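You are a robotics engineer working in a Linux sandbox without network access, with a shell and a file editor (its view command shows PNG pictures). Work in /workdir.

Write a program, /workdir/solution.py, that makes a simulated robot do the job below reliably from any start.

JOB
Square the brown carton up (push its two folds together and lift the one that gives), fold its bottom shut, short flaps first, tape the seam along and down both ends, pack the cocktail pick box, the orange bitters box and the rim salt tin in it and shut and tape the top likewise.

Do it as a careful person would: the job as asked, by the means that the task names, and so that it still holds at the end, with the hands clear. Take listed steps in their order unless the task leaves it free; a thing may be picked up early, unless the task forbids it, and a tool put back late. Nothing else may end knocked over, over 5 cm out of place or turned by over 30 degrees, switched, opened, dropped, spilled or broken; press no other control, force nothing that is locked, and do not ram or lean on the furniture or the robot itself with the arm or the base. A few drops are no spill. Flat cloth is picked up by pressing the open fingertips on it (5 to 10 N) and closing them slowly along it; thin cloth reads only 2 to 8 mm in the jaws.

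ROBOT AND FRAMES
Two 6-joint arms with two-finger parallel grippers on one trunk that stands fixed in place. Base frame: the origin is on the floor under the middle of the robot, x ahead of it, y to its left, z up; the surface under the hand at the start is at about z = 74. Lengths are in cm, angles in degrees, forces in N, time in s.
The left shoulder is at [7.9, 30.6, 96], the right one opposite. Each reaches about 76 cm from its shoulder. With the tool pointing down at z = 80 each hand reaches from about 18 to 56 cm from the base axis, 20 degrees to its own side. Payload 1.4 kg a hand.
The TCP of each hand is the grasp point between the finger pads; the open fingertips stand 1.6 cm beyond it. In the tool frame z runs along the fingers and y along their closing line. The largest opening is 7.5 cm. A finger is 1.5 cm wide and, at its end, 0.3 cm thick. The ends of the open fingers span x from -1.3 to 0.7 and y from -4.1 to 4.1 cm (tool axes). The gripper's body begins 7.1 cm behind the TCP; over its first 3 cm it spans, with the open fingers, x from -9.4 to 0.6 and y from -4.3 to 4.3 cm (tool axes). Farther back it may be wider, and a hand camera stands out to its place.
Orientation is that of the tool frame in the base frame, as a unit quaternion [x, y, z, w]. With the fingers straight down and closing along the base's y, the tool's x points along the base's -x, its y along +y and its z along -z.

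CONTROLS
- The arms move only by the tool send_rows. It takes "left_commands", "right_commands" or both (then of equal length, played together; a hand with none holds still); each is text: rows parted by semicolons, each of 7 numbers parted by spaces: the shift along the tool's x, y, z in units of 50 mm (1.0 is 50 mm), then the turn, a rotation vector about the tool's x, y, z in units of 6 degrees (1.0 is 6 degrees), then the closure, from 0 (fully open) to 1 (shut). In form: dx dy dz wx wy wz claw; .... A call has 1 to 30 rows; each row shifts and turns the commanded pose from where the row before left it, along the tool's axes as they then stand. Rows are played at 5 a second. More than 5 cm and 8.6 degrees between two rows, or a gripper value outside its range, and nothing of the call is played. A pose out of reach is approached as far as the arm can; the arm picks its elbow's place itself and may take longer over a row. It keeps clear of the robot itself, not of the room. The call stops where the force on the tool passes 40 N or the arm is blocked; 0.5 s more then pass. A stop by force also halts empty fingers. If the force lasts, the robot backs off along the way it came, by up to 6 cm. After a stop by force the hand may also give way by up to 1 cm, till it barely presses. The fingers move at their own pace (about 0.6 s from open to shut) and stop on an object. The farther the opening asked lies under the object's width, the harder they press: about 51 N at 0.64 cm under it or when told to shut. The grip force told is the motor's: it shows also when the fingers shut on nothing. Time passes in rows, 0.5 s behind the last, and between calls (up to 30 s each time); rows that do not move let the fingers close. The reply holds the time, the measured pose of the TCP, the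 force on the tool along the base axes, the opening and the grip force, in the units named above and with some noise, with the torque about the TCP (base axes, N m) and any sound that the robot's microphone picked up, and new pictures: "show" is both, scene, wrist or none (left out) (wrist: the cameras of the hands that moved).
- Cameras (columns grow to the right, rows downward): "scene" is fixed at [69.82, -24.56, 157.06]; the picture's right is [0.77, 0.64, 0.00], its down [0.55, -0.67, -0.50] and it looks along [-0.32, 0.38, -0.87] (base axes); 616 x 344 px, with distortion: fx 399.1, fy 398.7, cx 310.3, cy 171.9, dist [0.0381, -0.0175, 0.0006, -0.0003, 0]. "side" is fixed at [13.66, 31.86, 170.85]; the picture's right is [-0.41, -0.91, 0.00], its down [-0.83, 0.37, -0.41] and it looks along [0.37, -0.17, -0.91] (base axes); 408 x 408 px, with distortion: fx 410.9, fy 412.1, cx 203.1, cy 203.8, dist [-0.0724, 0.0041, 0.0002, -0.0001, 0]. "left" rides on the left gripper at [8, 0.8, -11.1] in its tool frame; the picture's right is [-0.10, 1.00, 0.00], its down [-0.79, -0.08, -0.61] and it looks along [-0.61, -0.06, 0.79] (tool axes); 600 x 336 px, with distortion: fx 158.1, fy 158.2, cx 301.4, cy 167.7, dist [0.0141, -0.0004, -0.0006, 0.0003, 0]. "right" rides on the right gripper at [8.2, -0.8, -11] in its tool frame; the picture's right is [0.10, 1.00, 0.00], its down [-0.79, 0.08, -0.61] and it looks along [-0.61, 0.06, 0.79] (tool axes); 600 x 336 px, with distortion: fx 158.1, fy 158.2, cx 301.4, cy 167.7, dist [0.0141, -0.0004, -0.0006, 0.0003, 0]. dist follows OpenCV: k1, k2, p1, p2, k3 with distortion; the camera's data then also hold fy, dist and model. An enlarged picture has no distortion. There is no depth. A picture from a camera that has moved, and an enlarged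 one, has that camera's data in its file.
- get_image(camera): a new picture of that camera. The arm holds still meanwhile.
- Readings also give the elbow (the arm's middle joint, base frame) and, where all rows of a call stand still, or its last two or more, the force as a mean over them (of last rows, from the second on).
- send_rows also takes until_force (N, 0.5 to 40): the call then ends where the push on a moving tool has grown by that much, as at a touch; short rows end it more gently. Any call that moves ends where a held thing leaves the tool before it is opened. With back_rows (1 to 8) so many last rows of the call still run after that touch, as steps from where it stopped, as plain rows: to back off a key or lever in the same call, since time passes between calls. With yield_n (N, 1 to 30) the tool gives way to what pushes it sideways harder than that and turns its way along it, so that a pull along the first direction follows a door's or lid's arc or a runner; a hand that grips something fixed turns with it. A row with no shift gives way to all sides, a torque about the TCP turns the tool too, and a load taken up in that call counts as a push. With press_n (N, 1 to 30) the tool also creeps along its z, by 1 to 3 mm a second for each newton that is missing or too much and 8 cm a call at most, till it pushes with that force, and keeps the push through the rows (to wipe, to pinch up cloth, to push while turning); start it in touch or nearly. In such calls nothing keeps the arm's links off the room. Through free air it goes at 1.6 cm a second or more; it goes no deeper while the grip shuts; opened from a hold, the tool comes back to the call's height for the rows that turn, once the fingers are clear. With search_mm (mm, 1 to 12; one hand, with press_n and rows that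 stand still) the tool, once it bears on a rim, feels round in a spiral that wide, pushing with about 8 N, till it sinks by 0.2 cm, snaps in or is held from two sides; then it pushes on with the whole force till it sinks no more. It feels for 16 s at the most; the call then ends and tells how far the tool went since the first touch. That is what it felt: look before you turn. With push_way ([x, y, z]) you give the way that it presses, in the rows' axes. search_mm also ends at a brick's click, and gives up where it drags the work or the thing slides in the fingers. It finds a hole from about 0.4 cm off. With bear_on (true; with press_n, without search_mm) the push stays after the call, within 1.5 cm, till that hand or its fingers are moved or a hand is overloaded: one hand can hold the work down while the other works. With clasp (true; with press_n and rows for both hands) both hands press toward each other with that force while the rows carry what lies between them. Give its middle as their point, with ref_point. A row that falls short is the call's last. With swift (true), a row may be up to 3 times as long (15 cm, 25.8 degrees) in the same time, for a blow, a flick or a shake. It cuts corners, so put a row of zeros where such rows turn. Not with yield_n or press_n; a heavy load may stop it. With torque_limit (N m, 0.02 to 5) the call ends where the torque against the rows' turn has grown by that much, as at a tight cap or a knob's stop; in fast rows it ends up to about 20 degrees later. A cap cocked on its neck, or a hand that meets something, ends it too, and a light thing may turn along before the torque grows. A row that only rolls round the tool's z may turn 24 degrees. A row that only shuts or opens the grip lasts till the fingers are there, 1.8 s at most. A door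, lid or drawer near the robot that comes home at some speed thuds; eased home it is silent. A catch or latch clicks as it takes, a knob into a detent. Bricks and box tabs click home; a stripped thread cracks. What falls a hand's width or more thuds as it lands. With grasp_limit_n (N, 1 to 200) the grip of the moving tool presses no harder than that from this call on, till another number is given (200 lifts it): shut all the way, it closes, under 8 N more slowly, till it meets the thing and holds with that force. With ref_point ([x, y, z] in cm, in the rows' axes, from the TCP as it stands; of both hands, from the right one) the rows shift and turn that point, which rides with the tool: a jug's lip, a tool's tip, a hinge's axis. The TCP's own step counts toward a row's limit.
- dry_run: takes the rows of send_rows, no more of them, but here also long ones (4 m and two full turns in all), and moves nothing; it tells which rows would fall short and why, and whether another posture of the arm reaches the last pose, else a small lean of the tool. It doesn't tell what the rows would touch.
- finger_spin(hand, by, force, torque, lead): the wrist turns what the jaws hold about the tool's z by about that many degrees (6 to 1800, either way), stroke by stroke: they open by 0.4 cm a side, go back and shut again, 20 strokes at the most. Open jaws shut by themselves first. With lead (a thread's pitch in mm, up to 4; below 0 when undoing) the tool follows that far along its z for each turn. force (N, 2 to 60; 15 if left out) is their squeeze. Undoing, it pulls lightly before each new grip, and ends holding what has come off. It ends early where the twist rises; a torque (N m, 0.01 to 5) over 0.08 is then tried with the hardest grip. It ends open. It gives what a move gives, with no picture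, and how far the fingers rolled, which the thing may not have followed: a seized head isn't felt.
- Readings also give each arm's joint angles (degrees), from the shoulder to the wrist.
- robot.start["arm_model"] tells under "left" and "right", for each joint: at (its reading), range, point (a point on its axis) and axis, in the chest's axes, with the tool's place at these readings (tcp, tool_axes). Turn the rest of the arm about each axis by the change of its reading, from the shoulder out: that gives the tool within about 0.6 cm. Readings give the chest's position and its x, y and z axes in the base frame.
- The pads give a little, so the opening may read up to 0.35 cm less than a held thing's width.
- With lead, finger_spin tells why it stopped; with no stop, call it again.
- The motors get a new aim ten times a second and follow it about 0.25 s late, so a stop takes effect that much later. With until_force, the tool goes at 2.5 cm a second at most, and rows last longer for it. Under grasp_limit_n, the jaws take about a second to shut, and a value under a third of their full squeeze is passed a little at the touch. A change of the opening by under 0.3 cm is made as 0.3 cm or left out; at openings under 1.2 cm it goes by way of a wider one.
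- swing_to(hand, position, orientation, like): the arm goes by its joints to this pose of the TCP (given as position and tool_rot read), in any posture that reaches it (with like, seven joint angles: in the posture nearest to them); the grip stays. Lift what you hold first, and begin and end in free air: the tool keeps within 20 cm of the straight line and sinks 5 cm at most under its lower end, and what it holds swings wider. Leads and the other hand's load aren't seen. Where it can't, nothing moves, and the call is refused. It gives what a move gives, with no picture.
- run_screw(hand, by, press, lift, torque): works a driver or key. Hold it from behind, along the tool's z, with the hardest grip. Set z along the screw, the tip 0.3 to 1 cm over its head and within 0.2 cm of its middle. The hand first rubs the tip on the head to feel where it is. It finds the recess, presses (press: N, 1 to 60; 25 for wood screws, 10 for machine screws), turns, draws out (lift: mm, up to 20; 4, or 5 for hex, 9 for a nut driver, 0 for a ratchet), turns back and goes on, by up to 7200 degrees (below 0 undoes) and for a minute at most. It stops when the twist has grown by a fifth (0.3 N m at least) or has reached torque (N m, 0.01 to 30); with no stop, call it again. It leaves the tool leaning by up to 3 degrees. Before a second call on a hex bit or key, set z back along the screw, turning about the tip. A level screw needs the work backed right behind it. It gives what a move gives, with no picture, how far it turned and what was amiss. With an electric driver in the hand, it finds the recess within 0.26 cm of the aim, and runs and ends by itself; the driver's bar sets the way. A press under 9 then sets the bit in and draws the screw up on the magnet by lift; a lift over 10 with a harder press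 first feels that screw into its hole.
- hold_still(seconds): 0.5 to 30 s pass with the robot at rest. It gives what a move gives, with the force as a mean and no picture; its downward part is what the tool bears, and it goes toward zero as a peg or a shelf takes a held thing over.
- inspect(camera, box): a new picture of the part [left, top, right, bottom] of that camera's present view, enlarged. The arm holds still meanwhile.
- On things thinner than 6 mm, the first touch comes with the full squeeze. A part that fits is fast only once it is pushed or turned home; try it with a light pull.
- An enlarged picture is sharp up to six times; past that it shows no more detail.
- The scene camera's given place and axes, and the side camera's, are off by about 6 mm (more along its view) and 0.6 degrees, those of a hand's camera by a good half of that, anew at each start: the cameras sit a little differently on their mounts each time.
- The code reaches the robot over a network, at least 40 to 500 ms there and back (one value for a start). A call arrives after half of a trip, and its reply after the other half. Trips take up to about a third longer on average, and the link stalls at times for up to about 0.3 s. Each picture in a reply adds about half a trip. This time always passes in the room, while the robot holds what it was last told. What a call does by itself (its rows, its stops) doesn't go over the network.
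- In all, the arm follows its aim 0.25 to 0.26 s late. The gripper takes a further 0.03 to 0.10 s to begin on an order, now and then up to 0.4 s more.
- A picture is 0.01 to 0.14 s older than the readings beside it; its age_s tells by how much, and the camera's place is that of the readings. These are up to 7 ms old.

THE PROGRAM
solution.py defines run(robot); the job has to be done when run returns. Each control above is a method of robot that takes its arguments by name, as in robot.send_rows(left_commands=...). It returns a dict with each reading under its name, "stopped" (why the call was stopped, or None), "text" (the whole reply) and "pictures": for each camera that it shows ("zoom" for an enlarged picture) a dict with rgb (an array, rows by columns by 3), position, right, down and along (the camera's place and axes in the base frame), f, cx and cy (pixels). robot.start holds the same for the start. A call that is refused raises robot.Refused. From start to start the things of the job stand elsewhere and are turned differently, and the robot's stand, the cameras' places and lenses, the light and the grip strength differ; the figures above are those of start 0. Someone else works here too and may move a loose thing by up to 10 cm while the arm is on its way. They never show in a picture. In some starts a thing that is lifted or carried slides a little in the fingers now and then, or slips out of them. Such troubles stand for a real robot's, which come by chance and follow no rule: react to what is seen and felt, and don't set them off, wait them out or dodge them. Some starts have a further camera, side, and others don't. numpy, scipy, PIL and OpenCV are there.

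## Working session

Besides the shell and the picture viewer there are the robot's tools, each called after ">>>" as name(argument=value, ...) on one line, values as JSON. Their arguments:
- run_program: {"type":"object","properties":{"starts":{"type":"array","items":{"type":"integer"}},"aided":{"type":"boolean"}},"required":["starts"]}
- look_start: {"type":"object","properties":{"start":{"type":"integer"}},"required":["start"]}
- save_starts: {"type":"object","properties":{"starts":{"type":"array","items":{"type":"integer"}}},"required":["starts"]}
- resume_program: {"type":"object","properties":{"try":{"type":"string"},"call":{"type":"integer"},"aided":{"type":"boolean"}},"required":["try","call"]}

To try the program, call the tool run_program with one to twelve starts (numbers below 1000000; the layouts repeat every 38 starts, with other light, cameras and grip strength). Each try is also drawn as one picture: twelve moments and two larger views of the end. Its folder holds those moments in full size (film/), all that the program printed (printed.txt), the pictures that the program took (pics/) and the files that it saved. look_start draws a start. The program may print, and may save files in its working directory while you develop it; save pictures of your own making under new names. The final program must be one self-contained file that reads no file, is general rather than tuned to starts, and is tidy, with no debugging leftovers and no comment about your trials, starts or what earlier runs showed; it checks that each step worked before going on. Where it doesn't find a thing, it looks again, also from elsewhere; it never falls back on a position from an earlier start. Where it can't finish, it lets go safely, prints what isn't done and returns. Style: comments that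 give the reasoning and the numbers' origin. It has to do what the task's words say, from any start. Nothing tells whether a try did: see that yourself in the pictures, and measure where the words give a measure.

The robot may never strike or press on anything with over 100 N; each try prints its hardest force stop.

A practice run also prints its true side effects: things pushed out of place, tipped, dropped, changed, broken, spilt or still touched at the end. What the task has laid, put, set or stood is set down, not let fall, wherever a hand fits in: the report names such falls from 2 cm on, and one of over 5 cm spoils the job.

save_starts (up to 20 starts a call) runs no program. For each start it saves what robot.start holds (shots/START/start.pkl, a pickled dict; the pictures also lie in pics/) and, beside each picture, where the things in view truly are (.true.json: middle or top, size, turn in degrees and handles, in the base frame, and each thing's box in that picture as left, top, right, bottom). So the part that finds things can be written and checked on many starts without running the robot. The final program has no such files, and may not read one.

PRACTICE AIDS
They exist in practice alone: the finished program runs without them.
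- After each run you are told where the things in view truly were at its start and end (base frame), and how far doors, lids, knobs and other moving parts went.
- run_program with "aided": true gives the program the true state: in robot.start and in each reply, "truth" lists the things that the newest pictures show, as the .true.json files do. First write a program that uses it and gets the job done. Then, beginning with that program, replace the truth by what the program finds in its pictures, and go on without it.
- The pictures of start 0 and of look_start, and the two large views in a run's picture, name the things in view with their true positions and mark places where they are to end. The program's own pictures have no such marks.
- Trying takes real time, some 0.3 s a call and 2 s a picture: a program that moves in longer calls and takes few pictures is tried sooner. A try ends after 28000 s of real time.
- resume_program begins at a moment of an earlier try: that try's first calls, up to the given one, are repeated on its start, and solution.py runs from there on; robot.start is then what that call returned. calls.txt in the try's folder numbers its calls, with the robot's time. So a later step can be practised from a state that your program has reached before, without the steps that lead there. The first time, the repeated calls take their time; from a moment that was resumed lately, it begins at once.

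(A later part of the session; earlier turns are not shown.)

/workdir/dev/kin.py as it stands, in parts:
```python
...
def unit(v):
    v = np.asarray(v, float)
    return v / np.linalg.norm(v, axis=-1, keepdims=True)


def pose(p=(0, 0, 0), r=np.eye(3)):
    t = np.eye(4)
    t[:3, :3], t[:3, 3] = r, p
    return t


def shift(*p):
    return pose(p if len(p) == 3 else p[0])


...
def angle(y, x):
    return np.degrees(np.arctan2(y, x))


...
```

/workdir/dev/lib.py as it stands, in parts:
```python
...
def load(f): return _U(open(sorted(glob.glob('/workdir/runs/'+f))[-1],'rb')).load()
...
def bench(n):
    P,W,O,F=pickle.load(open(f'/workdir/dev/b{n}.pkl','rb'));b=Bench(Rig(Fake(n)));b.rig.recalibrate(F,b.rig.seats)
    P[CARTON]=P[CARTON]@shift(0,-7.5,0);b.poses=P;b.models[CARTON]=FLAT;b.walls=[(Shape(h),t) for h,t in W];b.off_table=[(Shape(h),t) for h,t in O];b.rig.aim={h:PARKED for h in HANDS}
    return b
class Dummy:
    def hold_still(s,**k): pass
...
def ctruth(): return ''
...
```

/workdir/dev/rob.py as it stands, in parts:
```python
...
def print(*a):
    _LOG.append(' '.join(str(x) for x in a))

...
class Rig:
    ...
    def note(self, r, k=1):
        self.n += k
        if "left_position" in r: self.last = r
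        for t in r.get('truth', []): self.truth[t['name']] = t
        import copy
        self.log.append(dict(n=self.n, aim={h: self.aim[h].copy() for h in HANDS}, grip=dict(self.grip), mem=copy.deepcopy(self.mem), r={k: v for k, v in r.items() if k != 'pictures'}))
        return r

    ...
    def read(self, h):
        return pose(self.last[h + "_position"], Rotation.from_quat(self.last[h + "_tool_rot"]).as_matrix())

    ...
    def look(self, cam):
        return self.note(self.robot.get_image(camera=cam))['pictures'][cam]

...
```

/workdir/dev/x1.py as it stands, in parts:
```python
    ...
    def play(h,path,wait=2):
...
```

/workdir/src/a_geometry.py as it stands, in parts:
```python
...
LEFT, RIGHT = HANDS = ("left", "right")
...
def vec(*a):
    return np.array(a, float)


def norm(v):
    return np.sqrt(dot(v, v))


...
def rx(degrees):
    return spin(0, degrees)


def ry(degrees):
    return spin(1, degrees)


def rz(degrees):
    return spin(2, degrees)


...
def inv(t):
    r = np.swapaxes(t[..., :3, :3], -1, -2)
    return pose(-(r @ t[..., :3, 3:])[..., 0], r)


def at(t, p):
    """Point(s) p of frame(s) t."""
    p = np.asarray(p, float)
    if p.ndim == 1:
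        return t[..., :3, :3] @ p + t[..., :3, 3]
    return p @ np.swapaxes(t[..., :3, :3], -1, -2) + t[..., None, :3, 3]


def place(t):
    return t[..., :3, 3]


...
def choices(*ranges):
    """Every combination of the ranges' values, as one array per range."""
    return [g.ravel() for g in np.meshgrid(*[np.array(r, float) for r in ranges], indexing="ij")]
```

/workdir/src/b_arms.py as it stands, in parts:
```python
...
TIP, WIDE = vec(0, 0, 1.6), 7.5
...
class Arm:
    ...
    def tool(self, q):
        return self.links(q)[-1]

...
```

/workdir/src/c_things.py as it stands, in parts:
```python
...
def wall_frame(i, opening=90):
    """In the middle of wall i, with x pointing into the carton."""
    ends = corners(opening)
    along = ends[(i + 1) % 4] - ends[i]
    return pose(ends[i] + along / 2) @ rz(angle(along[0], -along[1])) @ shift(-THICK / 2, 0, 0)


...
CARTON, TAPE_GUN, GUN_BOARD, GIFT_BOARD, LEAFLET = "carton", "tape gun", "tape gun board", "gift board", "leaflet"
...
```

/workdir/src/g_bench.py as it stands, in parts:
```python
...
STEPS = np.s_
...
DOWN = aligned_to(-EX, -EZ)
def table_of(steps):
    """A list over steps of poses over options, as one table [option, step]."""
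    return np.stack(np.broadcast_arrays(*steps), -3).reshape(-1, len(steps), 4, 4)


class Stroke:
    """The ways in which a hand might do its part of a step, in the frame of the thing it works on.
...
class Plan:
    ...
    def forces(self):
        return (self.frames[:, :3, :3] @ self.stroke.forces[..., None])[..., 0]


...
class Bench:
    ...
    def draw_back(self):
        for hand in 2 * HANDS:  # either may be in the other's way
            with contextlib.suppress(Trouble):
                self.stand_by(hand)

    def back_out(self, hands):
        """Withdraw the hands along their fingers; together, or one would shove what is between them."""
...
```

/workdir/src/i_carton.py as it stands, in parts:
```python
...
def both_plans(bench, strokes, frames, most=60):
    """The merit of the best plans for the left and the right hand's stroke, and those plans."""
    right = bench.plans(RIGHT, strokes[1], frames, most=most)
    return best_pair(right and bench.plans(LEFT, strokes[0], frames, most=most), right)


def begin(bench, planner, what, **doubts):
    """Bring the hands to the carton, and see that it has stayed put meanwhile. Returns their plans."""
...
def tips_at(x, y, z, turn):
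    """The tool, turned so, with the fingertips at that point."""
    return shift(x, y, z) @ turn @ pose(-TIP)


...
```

```bash
cd /workdir/dev; ls src_059 src_066; sed -n '/carrying the carton/,$p' src_059/i_carton.py; ./W 072_start21 282 400;  ./W 072_start23 304 400; ./W 072_start24 305 400
```

```text
src_059:
a_geometry.py
b_arms.py
c_things.py
d_seeing.py
e_paths.py
f_rig.py
g_bench.py
h_survey.py
i_carton.py
j_square.py
k_fold.py
l_handle.py
m_tape.py
n_pack.py

src_066:
a_geometry.py
b_arms.py
c_things.py
d_seeing.py
e_paths.py
f_rig.py
g_bench.py
h_survey.py
i_carton.py
j_square.py
k_fold.py
l_handle.py
m_tape.py
n_pack.py
z_job.py
# ---------------------------------------------------------------- carrying the carton

def tips_at(x, y, z, turn):
    """The tool, turned so, with the fingertips at that point."""
    return shift(x, y, z) @ turn @ pose(-TIP)


def pinch(bench, wall, point, scenes):
    """Shut fingertips press a wall, level with the point. With no flap folded, more than 4 N shears the carton."""
    around, tilt, flip = choices(range(0, 360, 15), (38, 50, 65, 80), (0, 180))
    turn = rx(around) @ ry(-tilt) @ rz(90 + flip) @ DOWN
    off, frame = np.array([2.5] + 10 * [.35] + [2.5]), wall_frame(wall, bench.folds["opening"])
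    _, y, z = point @ frame[:3, :3]
    return Stroke(table_of([frame @ tips_at(-gap, y, z, turn) for gap in off]), scenes,
                  forces=np.outer((4.5 + 3 * len(bench.packed)) * (off < 1), frame[:3, 0]))


def carrier(bench, turn=0):
    """The planner for carrying the carton between both hands from one frame to another.

    It is pinched toward the side that is to be on top, so that its own weight swings it by
    that turn about its length.
    """
    model, level = bench.models[CARTON], bench.poses[CARTON] @ ry(turn)
    # The fingertips' friction stops the swing some degrees short.
    point, points = (level @ ry(turn / 15))[2, :3] * (4.5, 0, 3.1), edge_points(model)
    swings = pose(point) @ ry(-turn * np.linspace(1.4, -.6, 12).clip(0, 1)) @ pose(-point)
    walls = [wall for wall in range(4) if wall % 2 or not turn and abs(level[2, 2]) > .5]
    pinches = {wall: pinch(bench, wall, point, [moved(swing, model) for swing in swings]) for wall in walls}

    def plan(start, goal):
        held = start @ inv(swings[0])
        way = np.concatenate([[held], between(held, goal, 7)])
        for height in (1.2, 7):
            lifted = shift(0, 0, np.maximum.accumulate(TABLE + height - lowest(way @ swings[2:-2], points))) @ way
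            if carton_room(bench, lifted @ swings[2:-2]).min() > min(1, carton_room(bench, start) - .1):
                frames = np.concatenate([[held, held], lifted, [shift(0, 0, -.15) @ goal] * 2])
                return max([both_plans(bench, (pinches[wall], pinches[(wall + 2) % 4]), frames) for wall in walls], key=first)
        return -1, ()
    return plan


def carry(bench, planner):
    plans = begin(bench, planner, "carry it")
    bench.play(plans, STEPS[:2], speed=4)
    bench.play(plans, STEPS[2:-2], speed=8)
    note(ctruth())
    bench.play(plans, STEPS[-2:-1], speed=4)
    bench.play(plans, STEPS[-1:], speed=4)
    start, goal = bench.poses[CARTON], resting(bench, plans[0].frames[-1])
    set_carton(bench, goal)
    look(bench, skew=5, alternatives=[dict(frame=frame) for frame in (start, *resting(bench, goal @ ry(vec(90, -90))))])


def position(bench, planning):
    """Unless a step can be done where the carton is, carry it to where it can. planning(bench) is its planner.

    Where the wrists cannot turn the carton that far in one go, it is set down on the way.
    """
    for _ in range(5):
        frame, planner, carrying = bench.poses[CARTON], planning(bench), carrier(bench)
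        if (merit := planner(frame)[0]) > FAIR:
            break
        goal, better = best_of(spots(bench, frame, range(-90, 91, 10)),
                               [lambda goal: planner(goal)[0], lambda goal: carrying(goal, goal)[0] + .2], .7)
        note('position', merit, better, goal is not None and (place(goal)[:2], round(heading(goal, 1) - 90), round(heading(frame, 1) - 90)))
        if goal is None or better < merit + .1:
            break
        stops = [goal, *spots(bench, goal, range(-60, 61, 15))[:400]]
        stop, _ = best_of(stops, [lambda stop: carrying(frame, stop)[0]], FAIR)
        if stop is None:
            break
        carry(bench, lambda start: carrying(start, stop))
    return planning(bench)


def tipping(bench):
    """The planner for a quarter turn about the carton's length that raises the end which is to be shut."""
    carriers = {turn: carrier(bench, turn) for turn in (90, -90)
                if (bench.poses[CARTON] @ ry(turn) - bench.poses[CARTON])[2, 2] > .5}

    def plan(frame):
        goals = [(carrying, resting(bench, frame @ ry(turn))) for turn, carrying in carriers.items()]
        return max([carrying(frame, goal) for carrying, goal in goals if steady(bench, goal)], key=first, default=(-1, ()))
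    return plan


def stand_up(bench):
    while bench.poses[CARTON][2, 2] < .5:
        carry(bench, position(bench, tipping))
282 look [7.2 5.8] [0.1 0.1] 87.23 0.8 |C 42.2 15.9 86.6 y 171.0 t 90 W -
282 tape ratio [np.float32(2.13), np.float32(1.98)]
282 == s4 turn it over 1355s cpu 60
282 position -1 1 (([41., 9.]), -169, -99)
282 carry it 1.00 
292 |C 42.3 15.5 86.6 y 171.0 t 90 W 87
294 |C 46.3 13.4 87.2 y 136.0 t 88 W 87
301 look [8.5 0.3] [ 0.2 -0.4] 92.99 0.6 |C 46.3 13.5 86.6 y 136.0 t 90 W 87
301 position -1 0.76 (([41., 9.]), -164, -134)
301 carry it 0.93 
309 |C 46.4 13.2 86.6 y 137.0 t 90 W 87
311 |C 52.8 11.8 86.7 y 107.0 t 90 W 87
318 look [8.3 1.2] [5. 1.] 93.25 0.7 |C 52.9 11.7 86.6 y 107.0 t 90 W 87
318 carry it 0.47 
328 |C 53.4 11.2 86.7 y 106.0 t 90 W 87
330 |C 45.6 8.9 74.7 y 106.0 t 0 W 87
337 look [8. 0.9] [ 0.1 -0.3] 92.82 0.6 |C 45.6 9.1 74.2 y 106.0 t 0 W 87
337 position -1 0.66 (([35., 9.]), -204, -164)
337 carry it 0.97 
345 |C 45.9 8.7 74.2 y 106.0 t 0 W 87
346 |C 40.5 10.8 74.6 y 86.0 t 2 W 87
353 look [8.2 4.2] [ 0.6 -0.3] 92.44 0.6 |C 41.0 11.0 74.2 y 86.0 t 0 W 87
353 position -1 0.66 (([35., 9.]), -205, -185)
353 carry it 0.99 
354 MISHAP Trouble('the right arm finds no free way') go:987 < ready:1051 < begin:1404 < carry:1470 < position:1509 < po
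360 position -1 0.65 (([35., 9.]), -205, -185)
360 carry it 1.00 
368 |C 41.2 10.7 74.2 y 85.0 t 0 W 87
370 |C 34.4 8.2 75.3 y 65.0 t 1 W 87
377 look [8.6 7.8] [ 0. -0.2] 92.33 0.6 |C 34.3 8.3 74.2 y 65.0 t 0 W 87
377 carry it 0.66 
386 |C 34.3 8.0 74.2 y 64.0 t 0 W 87
388 |C 34.5 8.7 74.2 y 68.0 t 0 W 88
395 look [4. 7.7] [-0.1 0.1] 92.32 0.6 |C 34.2 8.3 74.2 y 68.0 t 0 W 87
395 carry it 0.66 
304 look [8.6 6.3] [ 0. -0.2] 87.37 0.3 |C 46.6 -7.0 86.6 y -42.0 t 90 W -
304 tape ratio [np.float32(1.60), np.float32(1.73)]
304 == s4 turn it over 1397s cpu 67
304 position -1 0.81 (([53., 0.]), -3, 47)
304 carry it 0.88 
313 |C 47.2 -7.0 86.7 y -41.0 t 90 W 88
315 |C 49.5 0.4 86.8 y -91.0 t 90 W 88
322 look [7.8 0.7] [ 4. -0.2] 92.60 0.3 |C 49.6 0.3 86.6 y -91.0 t 90 W 88
322 position 0.29 0.73 (([44., 0.]), -2, -2)
322 carry it 1.00 
331 |C 49.6 0.2 86.6 y -91.0 t 90 W 88
332 |C 41.7 -0.6 87.4 y -86.0 t 90 W 88
339 look [8.4 1. ] [ 5.2 -0.3] 92.60 0.4 |C 41.8 -0.4 86.6 y -87.0 t 90 W 88
339 carry it 0.59 
347 |C 42.5 -0.9 86.6 y -85.0 t 90 W 88
349 |C 40.9 -1.2 87.1 y -86.0 t 90 W 88
356 look [3.6 7.5] [-1. -0.3] 93.27 0.4 |C 40.8 -0.9 86.6 y -85.0 t 90 W 88
356 carry it 0.70 
365 |C 41.5 -1.1 86.7 y -84.0 t 90 W 88
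367 BLOCKED stopped in row 22 (right hand): the force on the tool passed its limit at 43 N (the readings are from after 
369 mend left [ 0.1 0.3 -0.5] [ 2.3 -2.4 -1.2]
371 mend right [-0.8 0.9 -0.3] [0.6 4.6 1. ]
376 look [1.4 8.4] [0.2 1.8] 92.44 0.4 |C 40.9 0.5 86.6 y -80.0 t 90 W 87
376 position -1 0.81 (([44., 0.]), -11, 9)
376 carry it 1.00 
379 mend right [-0.1 0.4 0.1] [-0.5 -0.1 -0.6]
386 |C 40.9 0.2 86.6 y -80.0 t 90 W 87
387 |C 42.2 1.7 87.2 y -108.0 t 90 W 87
394 look [3.1 1.8 8.1 2.3 2.1 1.5] [ 5.7 -1.4] 92.93 0.4 |C 42.6 0.7 86.6 y -103.0 t 90 W 87
394 carry it 0.64 
305 look [8.3 6.2] [-0.1 -0.1] 87.12 0.7 |C 44.3 9.9 86.6 y 163.0 t 90 W 88
305 tape ratio [np.float32(2.05), np.float32(1.84)]
305 == s4 turn it over 1442s cpu 58
305 position -1 1 (([41., 3.]), -167, -107)
305 carry it 1.00 
314 |C 44.4 10.1 86.6 y 162.0 t 89 W 88
316 |C 45.3 10.7 86.6 y 133.0 t 90 W 88
323 look [8.7 8.2] [-2.3 2.8] 92.82 0.7 |C 45.1 10.5 86.6 y 133.0 t 90 W 88
323 position -1 0.85 (([38., 6.]), -167, -137)
323 carry it 0.42 
331 |C 45.3 10.3 86.6 y 133.0 t 90 W 88
333 |C 51.4 8.5 87.3 y 105.0 t 90 W 88
340 look [7.8 1.2] [5.3 0.9] 92.79 0.6 |C 51.3 8.1 86.6 y 103.0 t 90 W 88
340 carry it 1.00 
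348 |C 51.9 8.5 86.7 y 105.0 t 90 W 88
350 |C 50.4 8.2 86.6 y 104.0 t 90 W 88
357 look [2.3 7.6] [-0.8 -0.5] 92.20 0.7 |C 50.5 7.9 86.6 y 104.0 t 90 W 88
357 carry it 1.00 
365 |C 50.6 7.8 86.6 y 105.0 t 90 W 88
367 |C 52.6 10.2 86.2 y 108.0 t 88 W 88
374 look [2. 7.9] [1.6 1.3] 92.22 0.7 |C 52.0 9.5 86.6 y 107.0 t 90 W 88
374 carry it 1.00 
382 |C 52.0 9.4 86.7 y 108.0 t 90 W 88
384 BLOCKED stopped in row 17 (left hand): the force on the tool passed its limit at 49 N (the readings are from after t
387 mend left [ 0.5 -0.1 0.4] [-0.3 2.9 1.1]
389 mend right [-0.7 0.8 0.4] [ 1.5 2.5 -1.2]
394 look [1.3 0.6 7.1 2.9 3. 1.4] [13. -0.3] 93.28 0.6 |C 57.4 6.7 74.2 y 84.0 t 0 W 87
394 position -1 0.66 (([50., 3.]), -176, -186)
394 carry it 1.00 
395 mend left [ 0.2 -0.6 0. ] [ 0.1 -0.5 0.9]
398 mend right [-0.4 0.3 -0.2] [ 0.3 -0.2 -1. ]
```

```bash
cd /workdir/dev; cat > Y <<'EOF'
#!/usr/bin/env python3
"""Y run from to: fingertips in the true carton's frame (x across, y along, z up the walls)"""
import sys;sys.path.insert(0,'/workdir/dev')
from lib import *
calls,_=pickle.load(open(sorted(glob.glob('/workdir/runs/'+sys.argv[1]+'/calls.pkl'))[-1],'rb'));b=load(sys.argv[1]+'/end.pkl')
np.set_printoptions(precision=1)
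for n,k,r in calls:
    if 'left_position' not in r or not int(sys.argv[2])<=n<=int(sys.argv[3]) or k=='get_image': continue
    T={t['name'][13:]:t for t in r.get('truth',[]) if t['name'].startswith('brown carton')};b.rig.reply=r
    if not('left wall' in T and 'right wall' in T): print(n,'?');continue
    l,rr=T['left wall'],T['right wall'];c=(vec(*l['centre'])+rr['centre'])/2;y=unit(vec(*l['centre'])-rr['centre']);z=unit(vec(*l['axis']));z=unit(z-y*(y@z));K=pose(c,np.column_stack([np.cross(y,z),y,z]))
    print(n,'mid',c,'up',K[2,:3],*[at(inv(K)@b.rig.tool(h),TIP) for h in HANDS],'w',*[at(b.rig.tool(h),TIP) for h in HANDS],*['F%d,%d,%d'%tuple(r[h+'_ft_force']) for h in HANDS])
EOF
chmod +x Y; ./Y 072_start21 307 314; ./Y 072_start21 326 333; ./Y 072_start23 329 335; ./Y 072_start23 345 352; ./Y 072_start24 346 353
```

```text
308 mid [40.9  7.9 86.7] up [ 0. -0.  1.] [ -0.2 -11.1  -0.4] [-0.7 11.4 -0.2] w [33.  15.8 86.3] [49.6  0.5 86.4] F-4,3,1 F5,-2,0
309 mid [40.9  7.8 86.6] up [0. 0. 1.] [ -0.5 -11.   -0.1] [-0.5 11.  -0.2] w [33.3 15.8 86.5] [49.2  0.6 86.4] F-9,8,1 F8,-9,-1
310 mid [44.7  9.9 86.7] up [-0. -0.  1.] [  3.7 -11.2   0.7] [ 4.1 10.7  1. ] w [37.4 19.1 87.5] [44.6 -1.5 87.5] F-4,13,1 F5,-13,-1
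311 mid [45.4  9.8 86.7] up [ 0. -0.  1.] [  4.4 -11.3   0.7] [ 4.8 10.6  0.9] w [37.8 19.3 87.5] [43.9 -1.7 87.5] F-5,10,0 F3,-13,0
312 mid [45.3  9.9 86.7] up [ 0. -0.  1.] [  4.4 -11.3  -0.2] [ 4.8 10.7 -0.2] w [37.8 19.4 86.5] [43.8 -1.7 86.4] F-2,10,1 F2,-12,1
313 mid [45.4  9.8 86.7] up [ 0. -0.  1.] [  4.3 -11.5  -0.6] [ 4.5 10.9 -0.3] w [38.  19.5 86.1] [44.3 -2.  86.3] F-2,2,1 F0,-3,0
314 mid [45.3  9.8 86.6] up [0. 0. 1.] [  4.3 -13.5  -0.1] [ 4.6 13.  -0.1] w [37.3 21.5 86.5] [44.6 -4.  86.5] F-1,-1,0 F0,0,-1
327 mid [45.9  9.4 86.6] up [0. 0. 1.] [ -0.2 -11.5  -0. ] [-0.3 10.8  0.1] w [43.  20.6 86.6] [49.1 -1.  86.7] F-1,2,2 F0,-3,0
328 mid [46.   9.4 86.7] up [0. 0. 1.] [ -0.2 -11.2   0.1] [-0.1 10.5  0. ] w [43.1 20.3 86.8] [48.9 -0.6 86.7] F-2,12,-2 F1,-12,1
329 mid [45.8  9.3 88.6] up [0.8 0.  0.6] [ -0.  -11.3   0.5] [ 0.1 10.4  0.4] w [43.1 20.2 88.9] [48.9 -0.7 88.9] F-6,11,0 F0,-12,-1
330 mid [45.5  9.2 82.3] up [1. 0. 0.] [  0.4 -11.3   0.5] [ 0.3 10.5  0.5] w [42.9 20.2 82.7] [48.8 -0.8 82.7] F-5,11,0 F0,-10,0
331 mid [45.5  9.4 81.9] up [1. 0. 0.] [ -0.1 -11.2   0.4] [ 0.3 10.5  0.5] w [42.9 20.2 81.8] [48.8 -0.6 82.2] F-6,12,0 F6,-13,4
332 mid [45.5  9.4 81.9] up [1. 0. 0.] [ -0.6 -11.5   0.3] [ 0.1 10.9  0.6] w [42.6 20.5 81.3] [49.  -0.9 82. ] F1,1,0 F-1,-1,1
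333 mid [45.5  9.4 81.9] up [1. 0. 0.] [ -0.4 -13.2   0.6] [ 0.1 12.8  0.7] w [42.5 22.3 81.5] [49.6 -2.8 82. ] F0,0,0 F-4,0,0
330 mid [57.2 -0.2 86.6] up [0. 0. 1.] [-0.3 11.1 -0.1] [ -0.3 -11.2  -0.3] w [57.2 10.9 86.5] [ 56.7 -11.5  86.3] F1,4,-1 F-4,-3,0
331 mid [57.3 -0.2 86.6] up [0. 0. 1.] [-0.4 10.7 -0.1] [ -0.5 -10.8  -0.3] w [57.1 10.5 86.5] [ 56.6 -11.   86.3] F4,13,0 F1,-13,0
332 mid [49.4 -0.3 87.4] up [0.  0.1 1. ] [-4.6 11.1 -0.3] [ -6.  -10.3   0.7] w [44.  10.5 87.9] [ 44.1 -11.   87.3] F1,13,0 F3,-13,-1
333 mid [49.4 -0.5 87.4] up [0.  0.1 1. ] [-4.6 11.1 -1.2] [ -5.9 -10.2  -0.2] w [44.1 10.4 87.1] [ 44.2 -11.   86.4] F0,14,2 F0,-13,0
334 mid [49.5 -0.4 86.6] up [-0.  0.  1.] [-4.5 11.6 -0.2] [ -6.1 -10.7  -0.7] w [44.3 10.9 86.4] [ 43.9 -11.4  85.9] F0,2,-1 F0,-3,0
335 mid [49.5 -0.3 86.6] up [-0.  0.  1.] [-4.4 13.5  0. ] [ -6.4 -12.4  -0.3] w [44.3 12.9 86.6] [ 43.7 -13.1  86.3] F-1,-1,0 F2,0,0
346 mid [50.1 -0.5 86.6] up [-0.  0.  1.] [-0.6 11.2  0.3] [ -0.8 -11.1   0.1] w [48.7 10.6 86.9] [ 50.2 -11.6  86.7] F-1,5,1 F-1,-3,1
347 mid [50.2 -0.5 86.7] up [0. 0. 1.] [-0.8 10.9  0.3] [ -1.2 -10.7  -0. ] w [48.4 10.3 87. ] [ 50.  -11.2  86.6] F0,12,-1 F0,-14,-1
348 mid [48.7 -0.7 86.6] up [-0.  0.  1.] [ 1.  10.6  3.5] [ -0.2 -10.9   1.9] w [48.2 10.  90.1] [ 50.1 -11.5  88.5] F-4,14,4 F-1,-14,0
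349 mid [48.6 -1.  87.2] up [0.  0.1 1. ] [ 0.7 10.8 -4.2] [  0.3 -10.8  -4.1] w [48.6 10.1 83.5] [ 49.7 -11.5  82.5] F1,15,0 F1,-14,0
350 mid [48.5 -0.8 86.7] up [0. 0. 1.] [ 1.  10.8 -4.4] [  0.1 -10.8  -5.4] w [48.5 10.2 82.4] [ 49.5 -11.5  81.2] F-3,12,1 F-3,-14,1
351 mid [48.5 -0.7 86.6] up [-0.  0.  1.] [ 0.9 11.1 -4.8] [  0.  -11.2  -5.7] w [48.5 10.5 81.8] [ 49.5 -11.8  80.9] F-2,2,0 F4,-3,-1
352 mid [48.5 -0.5 86.6] up [-0.  0.  1.] [ 1.1 13.1 -4.7] [  0.3 -12.9  -5.3] w [48.5 12.6 81.9] [ 49.8 -13.4  81.3] F-1,0,1 F0,0,0
347 mid [44.4  6.8 86.6] up [0. 0. 1.] [  0.4 -11.3   0.4] [ 0.9 10.9 -0.1] w [41.2 17.8 87. ] [46.1 -3.9 86.5] F-2,3,1 F0,-3,1
348 mid [44.4  6.8 86.7] up [0. 0. 1.] [  0.6 -11.1   0.4] [ 1.3 10.5 -0.1] w [41.  17.4 87.1] [45.8 -3.7 86.6] F-3,13,1 F3,-12,-1
349 mid [42.8  6.7 87.2] up [ 0.  -0.1  1. ] [ -1.3 -11.1   1.5] [-0.7 10.4  3.1] w [41.1 17.6 89.4] [46.2 -3.3 89.7] F-6,14,0 F1,-15,5
350 mid [42.9  6.5 86.7] up [ 0. -0.  1.] [ -1.1 -11.1  -3.7] [-0.3 10.6 -3.7] w [41.1 17.6 83. ] [45.8 -3.6 82.9] F-6,12,0 F-1,-14,0
351 mid [43.   6.3 86.6] up [0. 0. 1.] [ -0.9 -11.   -3.8] [-0.2 10.5 -5.1] w [41.3 17.2 82.8] [45.7 -3.9 81.5] F-4,15,5 F2,-15,1
352 mid [43.   6.2 86.6] up [0. 0. 1.] [ -0.9 -11.4  -4.3] [-0.3 10.9 -5.4] w [41.1 17.5 82.3] [45.8 -4.3 81.2] F-2,1,2 F0,-1,0
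353 mid [43.   6.3 86.6] up [0. 0. 1.] [ -0.9 -13.5  -4.6] [-0.4 12.7 -4.9] w [40.6 19.7 82. ] [46.4 -5.9 81.7] F0,-1,1 F-4,0,0
```

```bash
cd /workdir/dev; cat > t38.py <<'EOF'
from lib import *
np.set_printoptions(precision=1)
def frame(r):
    T={t['name'][13:]:t for t in r.get('truth',[]) if t['name'].startswith('brown carton')}
    if not('left wall' in T and 'right wall' in T): return None
    l,rr=T['left wall'],T['right wall'];c=(vec(*l['centre'])+rr['centre'])/2;y=unit(vec(*l['centre'])-rr['centre']);z=unit(vec(*l['axis']));z=unit(z-y*(y@z));return pose(c,np.column_stack([np.cross(y,z),y,z]))
for d in sorted(glob.glob('/workdir/runs/%s*'%sys.argv[1])):
    calls,_=pickle.load(open(d+'/calls.pkl','rb'));b=load(d.split('/')[-1]+'/end.pkl');R={n:r for n,k,r in calls}
    L=open(d+'/log.txt').read().split('\n');out=[]
    for i,l in enumerate(L):
        if ' carry it ' in l and 'MISHAP' not in l:
            ns=[int(x.split()[0]) for x in L[i+1:i+7] if x.split()[1:2]==['|C']][:2]
            if len(ns)<2 or ns[1]-ns[0]>4: continue
            P=[]
            for n in ns:
                K=frame(R[n]);b.rig.reply=R[n]
                if K is not None: P.append([inv(K)@b.rig.tool(h) for h in HANDS]+[b.rig.tool(LEFT)])
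            if len(P)<2: continue
            tip=' position ' not in L[i-1];s=[norm(at(P[1][k],TIP)-at(P[0][k],TIP)) for k in (0,1)]
            p=at(P[0][0],TIP);ax=int(abs(p[1])>9)
            nrm=[-np.sign(at(P[0][k],TIP)[ax])*P[0][k][ax,:3] for k in (0,1)]
            out.append('%s%s%d/%d:%.0f,%.0f(%.0f)'%('T' if tip else '','LE'[ax],*[angle(n_[0],n_[2]) for n_ in nrm],*s,norm(place(P[1][2])-place(P[0][2]))))
    print(d[-8:],' '.join(out[:34]))
EOF
python3 t38.py 072
```

```text
2_start0 L59/-24:3,3(13) E59/33:2,2(4) E48/36:1,2(6) E-23/33:1,0(2) L60/-11:1,1(2) L60/-11:1,1(4) E-24/46:2,2(6) TE-27/44:5,4(4) TE59/-12:2,2(5) E57/-13:1,0(8) TE56/-28:2,1(2) E57/-14:1,0(1) TE56/-27:3,1(3) E45/-26:13,14(14) E56/-27:7,6(12) E56/-15:1,0(5) TE56/-27:2,2(2) E56/-28:5,4(8) E44/-14:1,0(5) TE56/-28:2,2(2) TE56/-26:3,2(3) E57/-27:2,2(5) TE57/-26:3,1(3) E46/-26:3,2(3) TE56/-27:2,2(3) E57/-27:2,2(18) E58/-26:1,1(17) TE57/-28:3,1(2) E45/-13:1,0(6) TE58/-26:3,1(3) E43/-16:1,0(4) TE56/-29:3,1(2) TE58/-26:3,1(3) E56/-28:2,2(6)
_start13 
_start19 
_start20 L-11/35:0,1(5) L48/-11:1,1(5) L60/-11:1,1(5) E-12/50:1,1(6) TE56/53:6,4(5) TE57/27:20,13(4) E57/38:3,3(17) E57/38:2,2(3) TE-20/50:6,6(2) TE-20/51:6,6(2) E56/39:3,1(7) E57/-27:5,5(5) E58/-14:1,0(6) TE45/51:2,2(2) E57/39:2,1(7) TE-20/51:5,6(2) E58/-26:3,3(4) TE47/-27:2,2(2) E59/-26:3,3(4) E57/39:6,6(7) E57/40:6,6(6) E58/39:6,6(6) E58/40:6,6(6) E59/-25:3,3(6) E58/39:3,3(3) E57/39:3,3(3) TE46/51:2,2(1) E57/39:3,3(3) E58/38:3,3(3) E58/39:3,3(3) E58/38:3,4(3) TE46/50:2,2(1) E57/39:3,3(3) E57/38:3,3(3)
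_start21 E57/-25:6,8(15) L-23/37:3,3(6) L49/-10:1,0(3) L48/-11:1,0(5) E-25/51:5,5(7) TE57/-14:1,1(4) E57/-14:1,0(3) E58/-25:0,0(4) TE59/-26:2,0(2) TE59/-26:3,0(2) TE48/-26:3,0(2) TE47/-26:3,1(2) E58/-26:1,2(3) E58/-26:2,2(2) E58/-26:2,2(2) E58/-26:2,2(2) E58/-26:2,2(2) E57/-27:2,2(2) E58/-26:2,2(2) E58/-26:2,1(2) E58/-26:1,1(1) E58/-26:2,2(2) E59/-27:3,3(6) TE61/-26:5,0(2) E59/-26:2,1(7) E59/-27:1,1(2) E59/-27:1,1(1) E58/-27:3,3(2) TE61/-27:3,1(2) E59/-26:1,1(2) TE49/-27:3,1(2) TE49/-27:3,1(2) E60/-26:3,1(3) E59/-27:2,3(3)
_start23 L-11/60:0,1(5) E57/-25:3,3(8) E22/27:0,0(3) E-22/64:2,2(11) E-20/64:4,4(12) E47/60:4,6(13) TE31/66:5,4(3) E60/63:6,4(2) TE33/-26:10,9(3) TE37/-21:3,4(4) TE32/-27:4,4(3) TE37/-21:3,1(3) TE37/-21:2,1(3) TE33/-26:4,4(3) TE32/-26:4,4(3) TE32/-26:4,4(3) TE56/-26:4,5(3) TE56/-13:1,1(3) E57/-26:1,1(2) TE45/-26:2,2(2) E57/-26:2,2(4) E45/-26:2,2(2) E57/-26:2,2(4) TE45/-26:2,2(2) E57/-26:1,1(4) E57/-27:2,2(2) E57/-26:2,2(2) E57/-26:1,1(4) TE45/-26:2,2(2) E57/-27:1,1(7) TE58/-27:3,1(2) E57/-26:1,1(4) TE45/-27:2,2(2) TE44/-27:2,2(2)
_start24 L-24/35:2,1(9) L49/-23:5,5(6) L48/-12:1,0(5) L49/-24:4,4(5) E-24/49:5,6(6) TE-19/53:4,4(4) TE58/52:5,4(5) E56/51:2,2(10) E57/38:1,2(3) E57/38:1,1(1) E57/38:1,1(1) E58/38:2,2(2) TE46/50:2,2(2) E57/38:2,2(6) E57/39:2,2(8) E58/39:2,2(3) E58/38:2,2(2) E57/39:2,2(2) E58/39:2,2(2) E57/39:2,2(2) E57/38:2,2(2) E57/39:2,2(2) E58/39:2,2(2) TE-19/51:8,13(2) E57/-27:1,1(4) TE-20/50:5,5(2) E57/-13:1,0(10) TE46/51:3,2(1) E58/39:2,2(2) TE45/51:2,2(2) E57/39:3,2(10) TE-20/51:6,6(2) TE56/-27:3,2(3) TE57/-26:6,6(2)
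2_start8 L49/48:9,8(8) L49/47:9,8(10) L48/-11:1,0(8) L49/-11:0,0(3) L49/-11:1,0(4) L48/-11:1,0(3) L60/-24:2,2(3) L48/-11:1,0(2)
```

```bash
cd /workdir/dev; sed -i "s#'%s%s%d/%d:%.0f,%.0f(%.0f)'%('T' if tip else '','LE'\[ax\],\*\[angle(n_\[0\],n_\[2\]) for n_ in nrm\]#'%s%s%d,%d/%d,%d:%.1f,%.1f(%.0f)'%('T' if tip else '','LE'[ax],*[angle(n_[j],n_[2]) for n_ in nrm for j in (0,1)]#; s#    print(d\[-8:\]#    if out: print(d[14:]#" t38.py; python3 t38.py 05 2>&1 | tail -12 | cut -c1-500; python3 t38.py 06 2>&1 | tail -32 | cut -c1-420;  python3 t38.py 071 | cut -c1-400
```

```text
063_start6 E62,-1/60,0:2.7,2.3(3) E62,-1/60,0:2.0,1.9(3) E62,-1/60,0:1.5,1.4(2) E62,0/60,0:1.7,1.4(2) E62,-1/60,0:1.6,1.3(2)
066_start5 TE-4,-49/138,91:21.7,1.9(0)
069_start14 E32,-2/-21,3:1.0,1.3(5)
069_start18 E52,0/-27,3:2.7,4.7(11)
071_start1 L-10,0/59,0:0.2,0.7(7) E33,-1/-22,2:1.9,1.2(6)
071_start4 L-24,0/60,0:2.9,2.7(8)
```

```bash
cd /workdir/dev; cat > w12.py <<'EOF'
def tframe():
    T={k[13:]:t for k,t in SPY.now.items() if k.startswith('brown carton')}
    if not('left wall' in T and 'right wall' in T): return None
    l,rr=T['left wall'],T['right wall'];c=(vec(*l['centre'])+rr['centre'])/2;y=unit(vec(*l['centre'])-rr['centre']);z=unit(vec(*l['axis']));z=unit(z-y*(y@z));return pose(c,np.column_stack([np.cross(y,z),y,z]))
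def main(bench):
    rig=bench.rig;rig.reply=SPY.start
    def stroke(wall,T,D):
        around,sg=choices(range(0,360,10),(1,-1));turn=rx(around)@ry(T-90)@rz(D*sg)@DOWN;frame=wall_frame(wall,bench.folds['opening'])
        return Stroke(table_of([frame@tips_at(-gap,0,3,turn) for gap in (2.5,.3,.3,.3,.3,.3,.3,2.5)]),8*[bench.models[CARTON]],0.,np.outer((0,0,7,7,3.5,3.5,0,0),frame[:3,0]))
    def planner(T,D):
        S=[stroke(w,T,D) for w in range(4)]
        return lambda f:max([both_plans(bench,(S[w],S[w-2]),shift(0,0,vec(0,0,0,2.5,2.5,0,0,0))@f) for w in range(4)],key=liked)
    for D in (90,0,180,45,135):
        for T in (12,22,32,45,58):
            try: plans=begin(bench,planner(T,D),'x')
            except Trouble as e: note('R',D,T,'none');continue
            try:
                bench.play(plans,STEPS[:3],speed=4,rest=4);P=[]
                def rel():
                    K=tframe();P.append(None if K is None else np.array([at(inv(K)@rig.tool(h),TIP) for h in HANDS]))
                rel();K=tframe();F=[norm(vec(*rig.reply[h+'_ft_force'])) for h in HANDS]
                n=[unit(p.forces()[2])@rig.tool(p.hand)[:3,:3] for p in plans]
                bench.play(plans,[3],speed=5);rel()
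                rig.reply=SPY.hold_still(seconds=3);rel()
                bench.play(plans,[4],rest=8);rel()
                note('R',D,T,'n',*['%d,%d'%(angle(m[0],m[2]),angle(m[1],m[2])) for m in n],'F',vec(*F).round(),*([norm(p-P[0]) for p in P[1:]] if all(p is not None for p in P) else [ctruth()]))
                bench.play(plans,STEPS[5:],speed=4);look(bench)
            except Trouble as e: note('R',D,T,repr(e)[:80]);bench.back_out(HANDS);bench.draw_back();look(bench)
EOF
./B w12.py 072_start21 s3
```

```text
/workdir/runs/072_start21/cp_s3_159.pkl
```

>>> resume_program(try="072_start21", call=159, aided=true)

```text
start 21: the program ran to its end; ended at 982 s after 334 calls; force stops 0; side effects: none; picture: runs/073_start21/film.png
truly, at the start (base frame, cm): brown carton middle [34.8, 12.3, 74.2], turned -90.0 degrees; cocktail pick box middle [43.9, 40.0, 76.0], turned -80.0 degrees; brown carton inside top [30.3, 12.3, 81.8], turned -90.0 degrees; orange bitters box middle [52.8, 41.5, 76.9], turned -80.0 degrees; rim salt tin middle [34.7, 38.4, 76.8], turned -80.0 degrees; brown carton back bottom flap middle [25.9, -2.7, 75.1], turned to 0.0 degrees (shut 90.0, open 0.0); brown carton back wall middle [34.8, -2.7, 75.1], turned to 178.0 degrees (shut 90.0, open 0.0); brown carton front bottom flap middle [25.9, 12.3, 74.2], turned to 0.0 degrees (shut 90.0, open 0.0); brown carton left bottom flap middle [26.3, 15.3, 74.8], turned to 0.0 degrees (shut 90.0, open 0.0); brown carton left wall middle [34.8, 15.3, 74.8], turned to 2.0 degrees (shut 90.0, open 0.0); brown carton back top flap middle [43.7, -2.7, 75.1], turned to 0.0 degrees (shut 90.0, open 0.0); brown carton front top flap middle [43.7, 12.3, 74.2], turned to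 0.0 degrees (shut 90.0, open 0.0); brown carton left top flap middle [43.3, 15.3, 74.8], turned to 0.0 degrees (shut 90.0, open 0.0); red tape gun middle [37.3, -28.9, 77.8], turned 0.0 degrees; tape gun board middle [37.8, -29.2, 74.4], turned -90.0 degrees; gift board middle [43.4, 39.9, 74.4], turned -80.0 degrees
truly, at the end (base frame, cm): brown carton middle [23.5, 4.6, 86.6], turned -86.0 degrees; cocktail pick box middle [43.9, 40.0, 76.0], turned -80.0 degrees; brown carton inside top [31.2, 5.1, 91.1], turned -86.0 degrees; orange bitters box middle [52.8, 41.5, 76.9], turned -80.0 degrees; rim salt tin middle [34.7, 38.4, 76.8], turned -80.0 degrees; brown carton right wall middle [31.9, -5.9, 86.6], turned to 87.4 degrees (shut 90.0, open 0.0); brown carton left wall middle [30.5, 15.4, 86.6], turned to 87.4 degrees (shut 90.0, open 0.0); brown carton right bottom flap middle [31.8, -2.1, 91.2], turned to 91.8 degrees (shut 90.0, open 0.0); brown carton left bottom flap middle [30.6, 11.6, 91.2], turned to 92.6 degrees (shut 90.0, open 0.0); brown carton right top flap middle [31.9, -5.9, 78.2], turned to 0.0 degrees (shut 90.0, open 0.0); brown carton left top flap middle [30.5, 15.4, 78.2], turned to -0.0 degrees (shut 90.0, open 0.0); brown carton front bottom flap middle [26.4, 4.8, 94.2], turned to 49.0 degrees (shut 90.0, open 0.0); brown carton back bottom flap middle [35.9, 4.7, 94.1], turned to 52.1 degrees (shut 90.0, open 0.0); brown carton back wall middle [38.9, 4.9, 86.6], turned to 92.6 degrees (shut 90.0, open 0.0); brown carton front top flap middle [23.5, 4.6, 77.8], turned to -0.4 degrees (shut 90.0, open 0.0); brown carton back top flap middle [38.8, 4.9, 77.8], turned to 1.4 degrees (shut 90.0, open 0.0)
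truly, parts that move: brown carton back bottom flap turns from 90 (shut) to 0 (open) degrees: 0 at the start, 0 to 90.4 on the way, 52.1 at the end; brown carton back wall turns from 90 (shut) to 0 (open) degrees: 178 at the start, 45 to 178 on the way, 92.6 at the end; brown carton front bottom flap turns from 90 (shut) to 0 (open) degrees: 0 at the start, -1.5 to 90.4 on the way, 49 at the end; brown carton left bottom flap turns from 90 (shut) to 0 (open) degrees: 0 at the start, 0 to 153.9 on the way, 92.6 at the end; brown carton left wall turns from 90 (shut) to 0 (open) degrees: 2 at the start, 2 to 135 on the way, 87.4 at the end; brown carton back top flap turns from 90 (shut) to 0 (open) degrees: 0 at the start, -1 to 2.1 on the way, 1.4 at the end; brown carton front top flap turns from 90 (shut) to 0 (open) degrees: 0 at the start, -1.1 to 2.4 on the way, -0.4 at the end; brown carton left top flap turns from 90 (shut) to 0 (open) degrees: 0 at the start, 0 to 0 on the way, -0 at the end
```

```bash
cd /workdir/dev; grep " R \|FAIL" ../runs/073*/log.txt
```

```text
159 R 90 12 none
171 R 90 22 n 0,21 1,-21 F [5. 5.] [0.1 0.1] [0.1 0.1] [0.  0.2]
187 R 90 32 n 0,-31 0,-31 F [9. 8.] [3.2 3.5] [3.2 3.5] [3.1 3.1]
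192 R 90 32 Trouble('the carton does not look as it should')
209 R 90 45 n 0,-44 0,44 F [8. 9.] [0.1 0.1] [0.1 0.1] [0.1 0.1]
224 R 90 58 n 0,-57 0,57 F [7. 9.] [0.1 0.1] [0.1 0.1] [0.2 0.1]
229 R 0 12 none
229 R 0 22 none
239 R 0 32 n -32,0 -32,0 F [8. 9.] [3.6 3.2] [3.6 3.2] [3.2 3.2]
254 R 0 45 n -45,0 -45,0 F [ 9. 12.] [3.6 4.4] [3.6 4.4] [3.3 3.6]
259 R 0 45 Trouble('the carton does not look as it should')
266 R 0 58 none
277 R 180 12 n 12,0 11,0 F [7. 8.] [0.1 0.1] [0.1 0.1] [0.  0.1]
292 R 180 22 n 21,0 21,0 F [11. 11.] [0.1 0.9] [0.1 0.9] [0.1 1.2]
307 R 180 32 n 31,0 32,0 F [12. 13.] [2.7 3.2] [2.7 3.2] [2.8 3.1]
322 R 180 45 n 46,0 45,0 F [12. 15.] [4.  3.4] [3.9 3.4] [3.6 3.2]
337 R 180 58 n 58,0 59,0 F [11. 12.] [3.9 4.1] [4.  4.1] [3.6 3.7]
354 R 45 12 n -8,-8 -8,8 F [4. 6.] [0. 0.] [0. 0.] [0.1 0. ]
369 R 45 22 n -15,-15 -15,15 F [10.  9.] [0.  0.1] [0.  0.1] [0.1 0.1]
384 R 45 32 n -24,-23 -24,24 F [10. 11.] [3.3 3.8] [3.3 3.8] [3.1 3.3]
389 R 45 32 Trouble('the carton does not look as it should')
406 R 45 45 n -35,-35 -35,35 F [12. 11.] [0.1 0. ] [0.1 0. ] [0.1 0.1]
411 R 45 58 none
421 R 135 12 n 8,-8 8,8 F [8. 8.] [0.1 0.1] [0.1 0.1] [0.1 0. ]
436 R 135 22 n 15,-15 16,15 F [15. 14.] [0.1 0. ] [0.1 0. ] [0.1 0.1]
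451 R 135 32 n 23,-23 24,24 F [11. 11.] [3.1 3.1] [3.1 3.1] [3.  2.9]
466 R 135 45 n 30,-30 32,32 F [1. 2.] [2.2 2.8] [2.2 2.8] [1.7 2.7]
471 R 135 45 Trouble('the carton does not look as it should')
488 R 135 58 n 49,-49 49,49 F [12. 10.] [0.1 0.1] [0.1 0.1] [0.1 0.1]
```

```bash
cd /workdir/dev; cp -r ../src src_072
grep -n "def square_up" -A32 src_066/j_square.py; ./W 072_start19 65 104; ./W 072_start20 65 152; grep -A1 -B3 "R.*Trouble" ../runs/073*/log.txt | cut -c1-150 | grep look
```

```text
113:def square_up(bench):
114-    seconds = 4
115-    for _ in range(6):
116-        if flat := bench.folds["opening"] < 8:
117-            slide_clear(bench)
118-        plans = begin(bench, lambda frame: squeezing(bench, frame), "square it up")
119-        with bench.attempt():
120-            bench.play(plans, STEPS[:FEELING], speed=3)
121-            for plan in plans if flat else ():
122-                feel_table(bench, plan)
123-            bench.play(plans, STEPS[FEELING:-RELEASE], speed=4)
124-            bench.rig.robot.hold_still(seconds=seconds)  # the creases set with time
125-            note(ctruth())
126-            bench.play(plans, STEPS[-RELEASE:], speed=7)
127-        look(bench, skew=10, alternatives=[dict(frame=opened(bench, bench.poses[CARTON], opening), opening=opening)
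128-                                           for opening in (85, 20, 40, 55, 70, 100)])
129-        if bench.folds["opening"] > 86:
130-            return
131-        seconds = min(seconds + 90 - bench.folds["opening"], 30) if bench.folds["opening"] > 70 else seconds
132-    if bench.folds["opening"] < 80:
133-        raise Trouble("the carton does not stay square")
65 cocktail pick box 0.66
65 rim salt tin 0.63
65 orange bitters box 0.66
65 tape gun 0.57
65 == s1 square the carton up 296s cpu 21
65 stand 0.84 [41. 3. 86.7] -0.34
65 square it up 1.00 
80 felt left -0.10 [-3.0, 6.7, 10.7]
80 felt right -0.10 [-3.7, -2.6, 6.3]
82 |C 45.3 10.6 74.4 y -66.0 t 1 W 37
86 9.91 |C 42.7 18.6 77.1 y -97.0 t 16 W 29
98 |C 43.0 20.6 74.2 y -98.0 t 0 W 15
104 look [ 0. 1. -0.5 -0.5 0.5 8.3 8.3 8.3 8.2] [-6.1 9.7] 15.61 0.4 |C 43.0 20.6 74.2 y -98.0 t 0 W 15
104 stand 0.99 [38. 15. 86.7] -2.20
104 MISHAP Trouble('the hands cannot get at the carton to square it up') begin:1402 < open_out:1741 < square_up:1764
65 cocktail pick box 0.62
65 rim salt tin 0.59
65 orange bitters box 0.72
65 tape gun 0.66
65 == s1 square the carton up 256s cpu 20
65 stand 0.97 [35. 0. 86.7] -21.31
65 square it up 0.36 
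77 felt left 0.04 [-1.8, 1.7, 7.8]
77 felt right 0.42 [-3.5, -0.5, 11.9]
79 |C 34.6 6.4 74.2 y -96.0 t 0 W 2
82 11.85 |C 34.6 6.4 74.2 y -96.0 t 0 W 2
94 |C 34.6 6.4 74.2 y -96.0 t 0 W 2
100 look [8. 0. 1.1 7.5 2.3] [-0.1 -1.1] 2.26 0.6 |C W 2
100 slide 0.29 1 [33.3 -1. 81.8] [38. 0. 81.8]
100 slide it 1.00 ['left']
113 look [8.7 1.6] [-0.1 -0.1] 2.20 0.5 |C W 2
113 stand 0.99 [38. 0. 86.7] -10.51
113 square it up 0.86 
128 felt left 0.01 [-1.2, 7.2, 12.2]
128 felt right 0.11 [-10.6, -8.6, 20.3]
130 |C 39.1 7.4 74.5 y -95.0 t 2 W 37
134 12.06 |C 37.9 4.0 84.8 y -70.0 t 64 W 135
146 |C 37.8 6.3 86.7 y -169.0 t 90 W 133
152 look [ 0. 0. -0.5 -0.5 -0.5 1. 0. 1. 1. 7.8 2.5 3. 2.5] [6.3 3.2] 98.69 0.4 |C 39.9 9.3 86.6 y -152.0 t 90 W 99
152 == s2 fold its bottom shut 612s cpu 29
152 fold it 0.71 
183 look [7.5] [-0. -0.] 87.63 [] err [0.4 0.2 0.1] 0.5 |C 24.6 9.2 86.6 y -107.0 t 90 W 88 b 92 92 53 53 t 0 0 1 1
192 look [2.6 3.1 1.7 3.  1.8] [-0.6 -0.5] 87.11 [] err [ 0.2  1.  -0.7] 1.8 |C 24.1 7.4 87.4 y -103.0 t 90 W 87 b 101 102 53 53 t 0 0 1 1
192 R 90 32 Trouble('the carton does not look as it should')
199 look [8.2] [-0.5 -2.2] 87.57 [] err [0.5 0.1 0.1] 0.6 |C 23.9 6.4 86.6 y -102.0 t 90 W 87 b 94 94 52 53 t 0 0 1 1
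250 look [7.6] [-0.1  0.1] 87.54 [] err [0.5 0.2 0.1] 0.5 |C 23.5 5.7 86.6 y -101.0 t 90 W 87 b 93 92 52 52 t 0 0 1 -1
259 look [2.6 2.4 1.4 1.  1.8] [-0.  -2.2] 90.03 [] err [ 1.1  1.6 -1.5] 3.8 |C 22.7 1.2 88.2 y -97.0 t 90 W 90 b 92 129 51 52 t 0 0 0 2
259 R 0 45 Trouble('the carton does not look as it should')
266 look [8.7] [-1.2 -2.1] 87.49 [] err [0.4 0.2 0.1] 0.5 |C 22.1 2.4 86.6 y -93.0 t 90 W 87 b 92 95 49 52 t 0 0 0 1
380 look [7.9] [-0.  0.] 87.05 [] err [0.4 0.2 0.1] 0.5 |C 23.4 1.6 86.6 y -87.0 t 90 W 87 b 92 92 49 52 t 0 0 0 2
389 look [2.7 2.7 1.1 2.  1.1] [ 0.  -0.9] 85.84 [] err [ 0.3  0.8 -0.8] 2.0 |C 23.4 0.2 87.5 y -87.0 t 90 W 87 b 92 92 49 52 t 0 0 -1 2
389 R 45 32 Trouble('the carton does not look as it should')
396 look [8.7] [-0.  -1.2] 87.34 [] err [0.4 0.2 0.1] 0.5 |C 23.3 0.5 86.6 y -88.0 t 90 W 88 b 92 92 49 52 t 0 0 -1 1
462 look [3.6 3.6 0.9 2.2 3.6] [0.1 0.2] 88.83 [] err [ 0.9 -0.5 -1. ] 2.7 |C 23.5 1.4 87.7 y -87.0 t 90 W 87 b 94 92 49 52 t 0 0 0 1
471 look [3.  3.  1.1 1.5 2.6] [0.1 2.1] 89.67 [] err [ 1.  -0.5 -1.2] 3.3 |C 23.5 3.6 87.9 y -87.0 t 90 W 88 b 116 92 49 52 t 0 0 -1 2
471 R 135 45 Trouble('the carton does not look as it should')
478 look [9.] [-0.5  4. ] 87.32 [] err [0.4 0.1 0.1] 0.5 |C 23.4 4.8 86.6 y -87.0 t 90 W 87 b 93 92 49 52 t 0 0 0 2
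```

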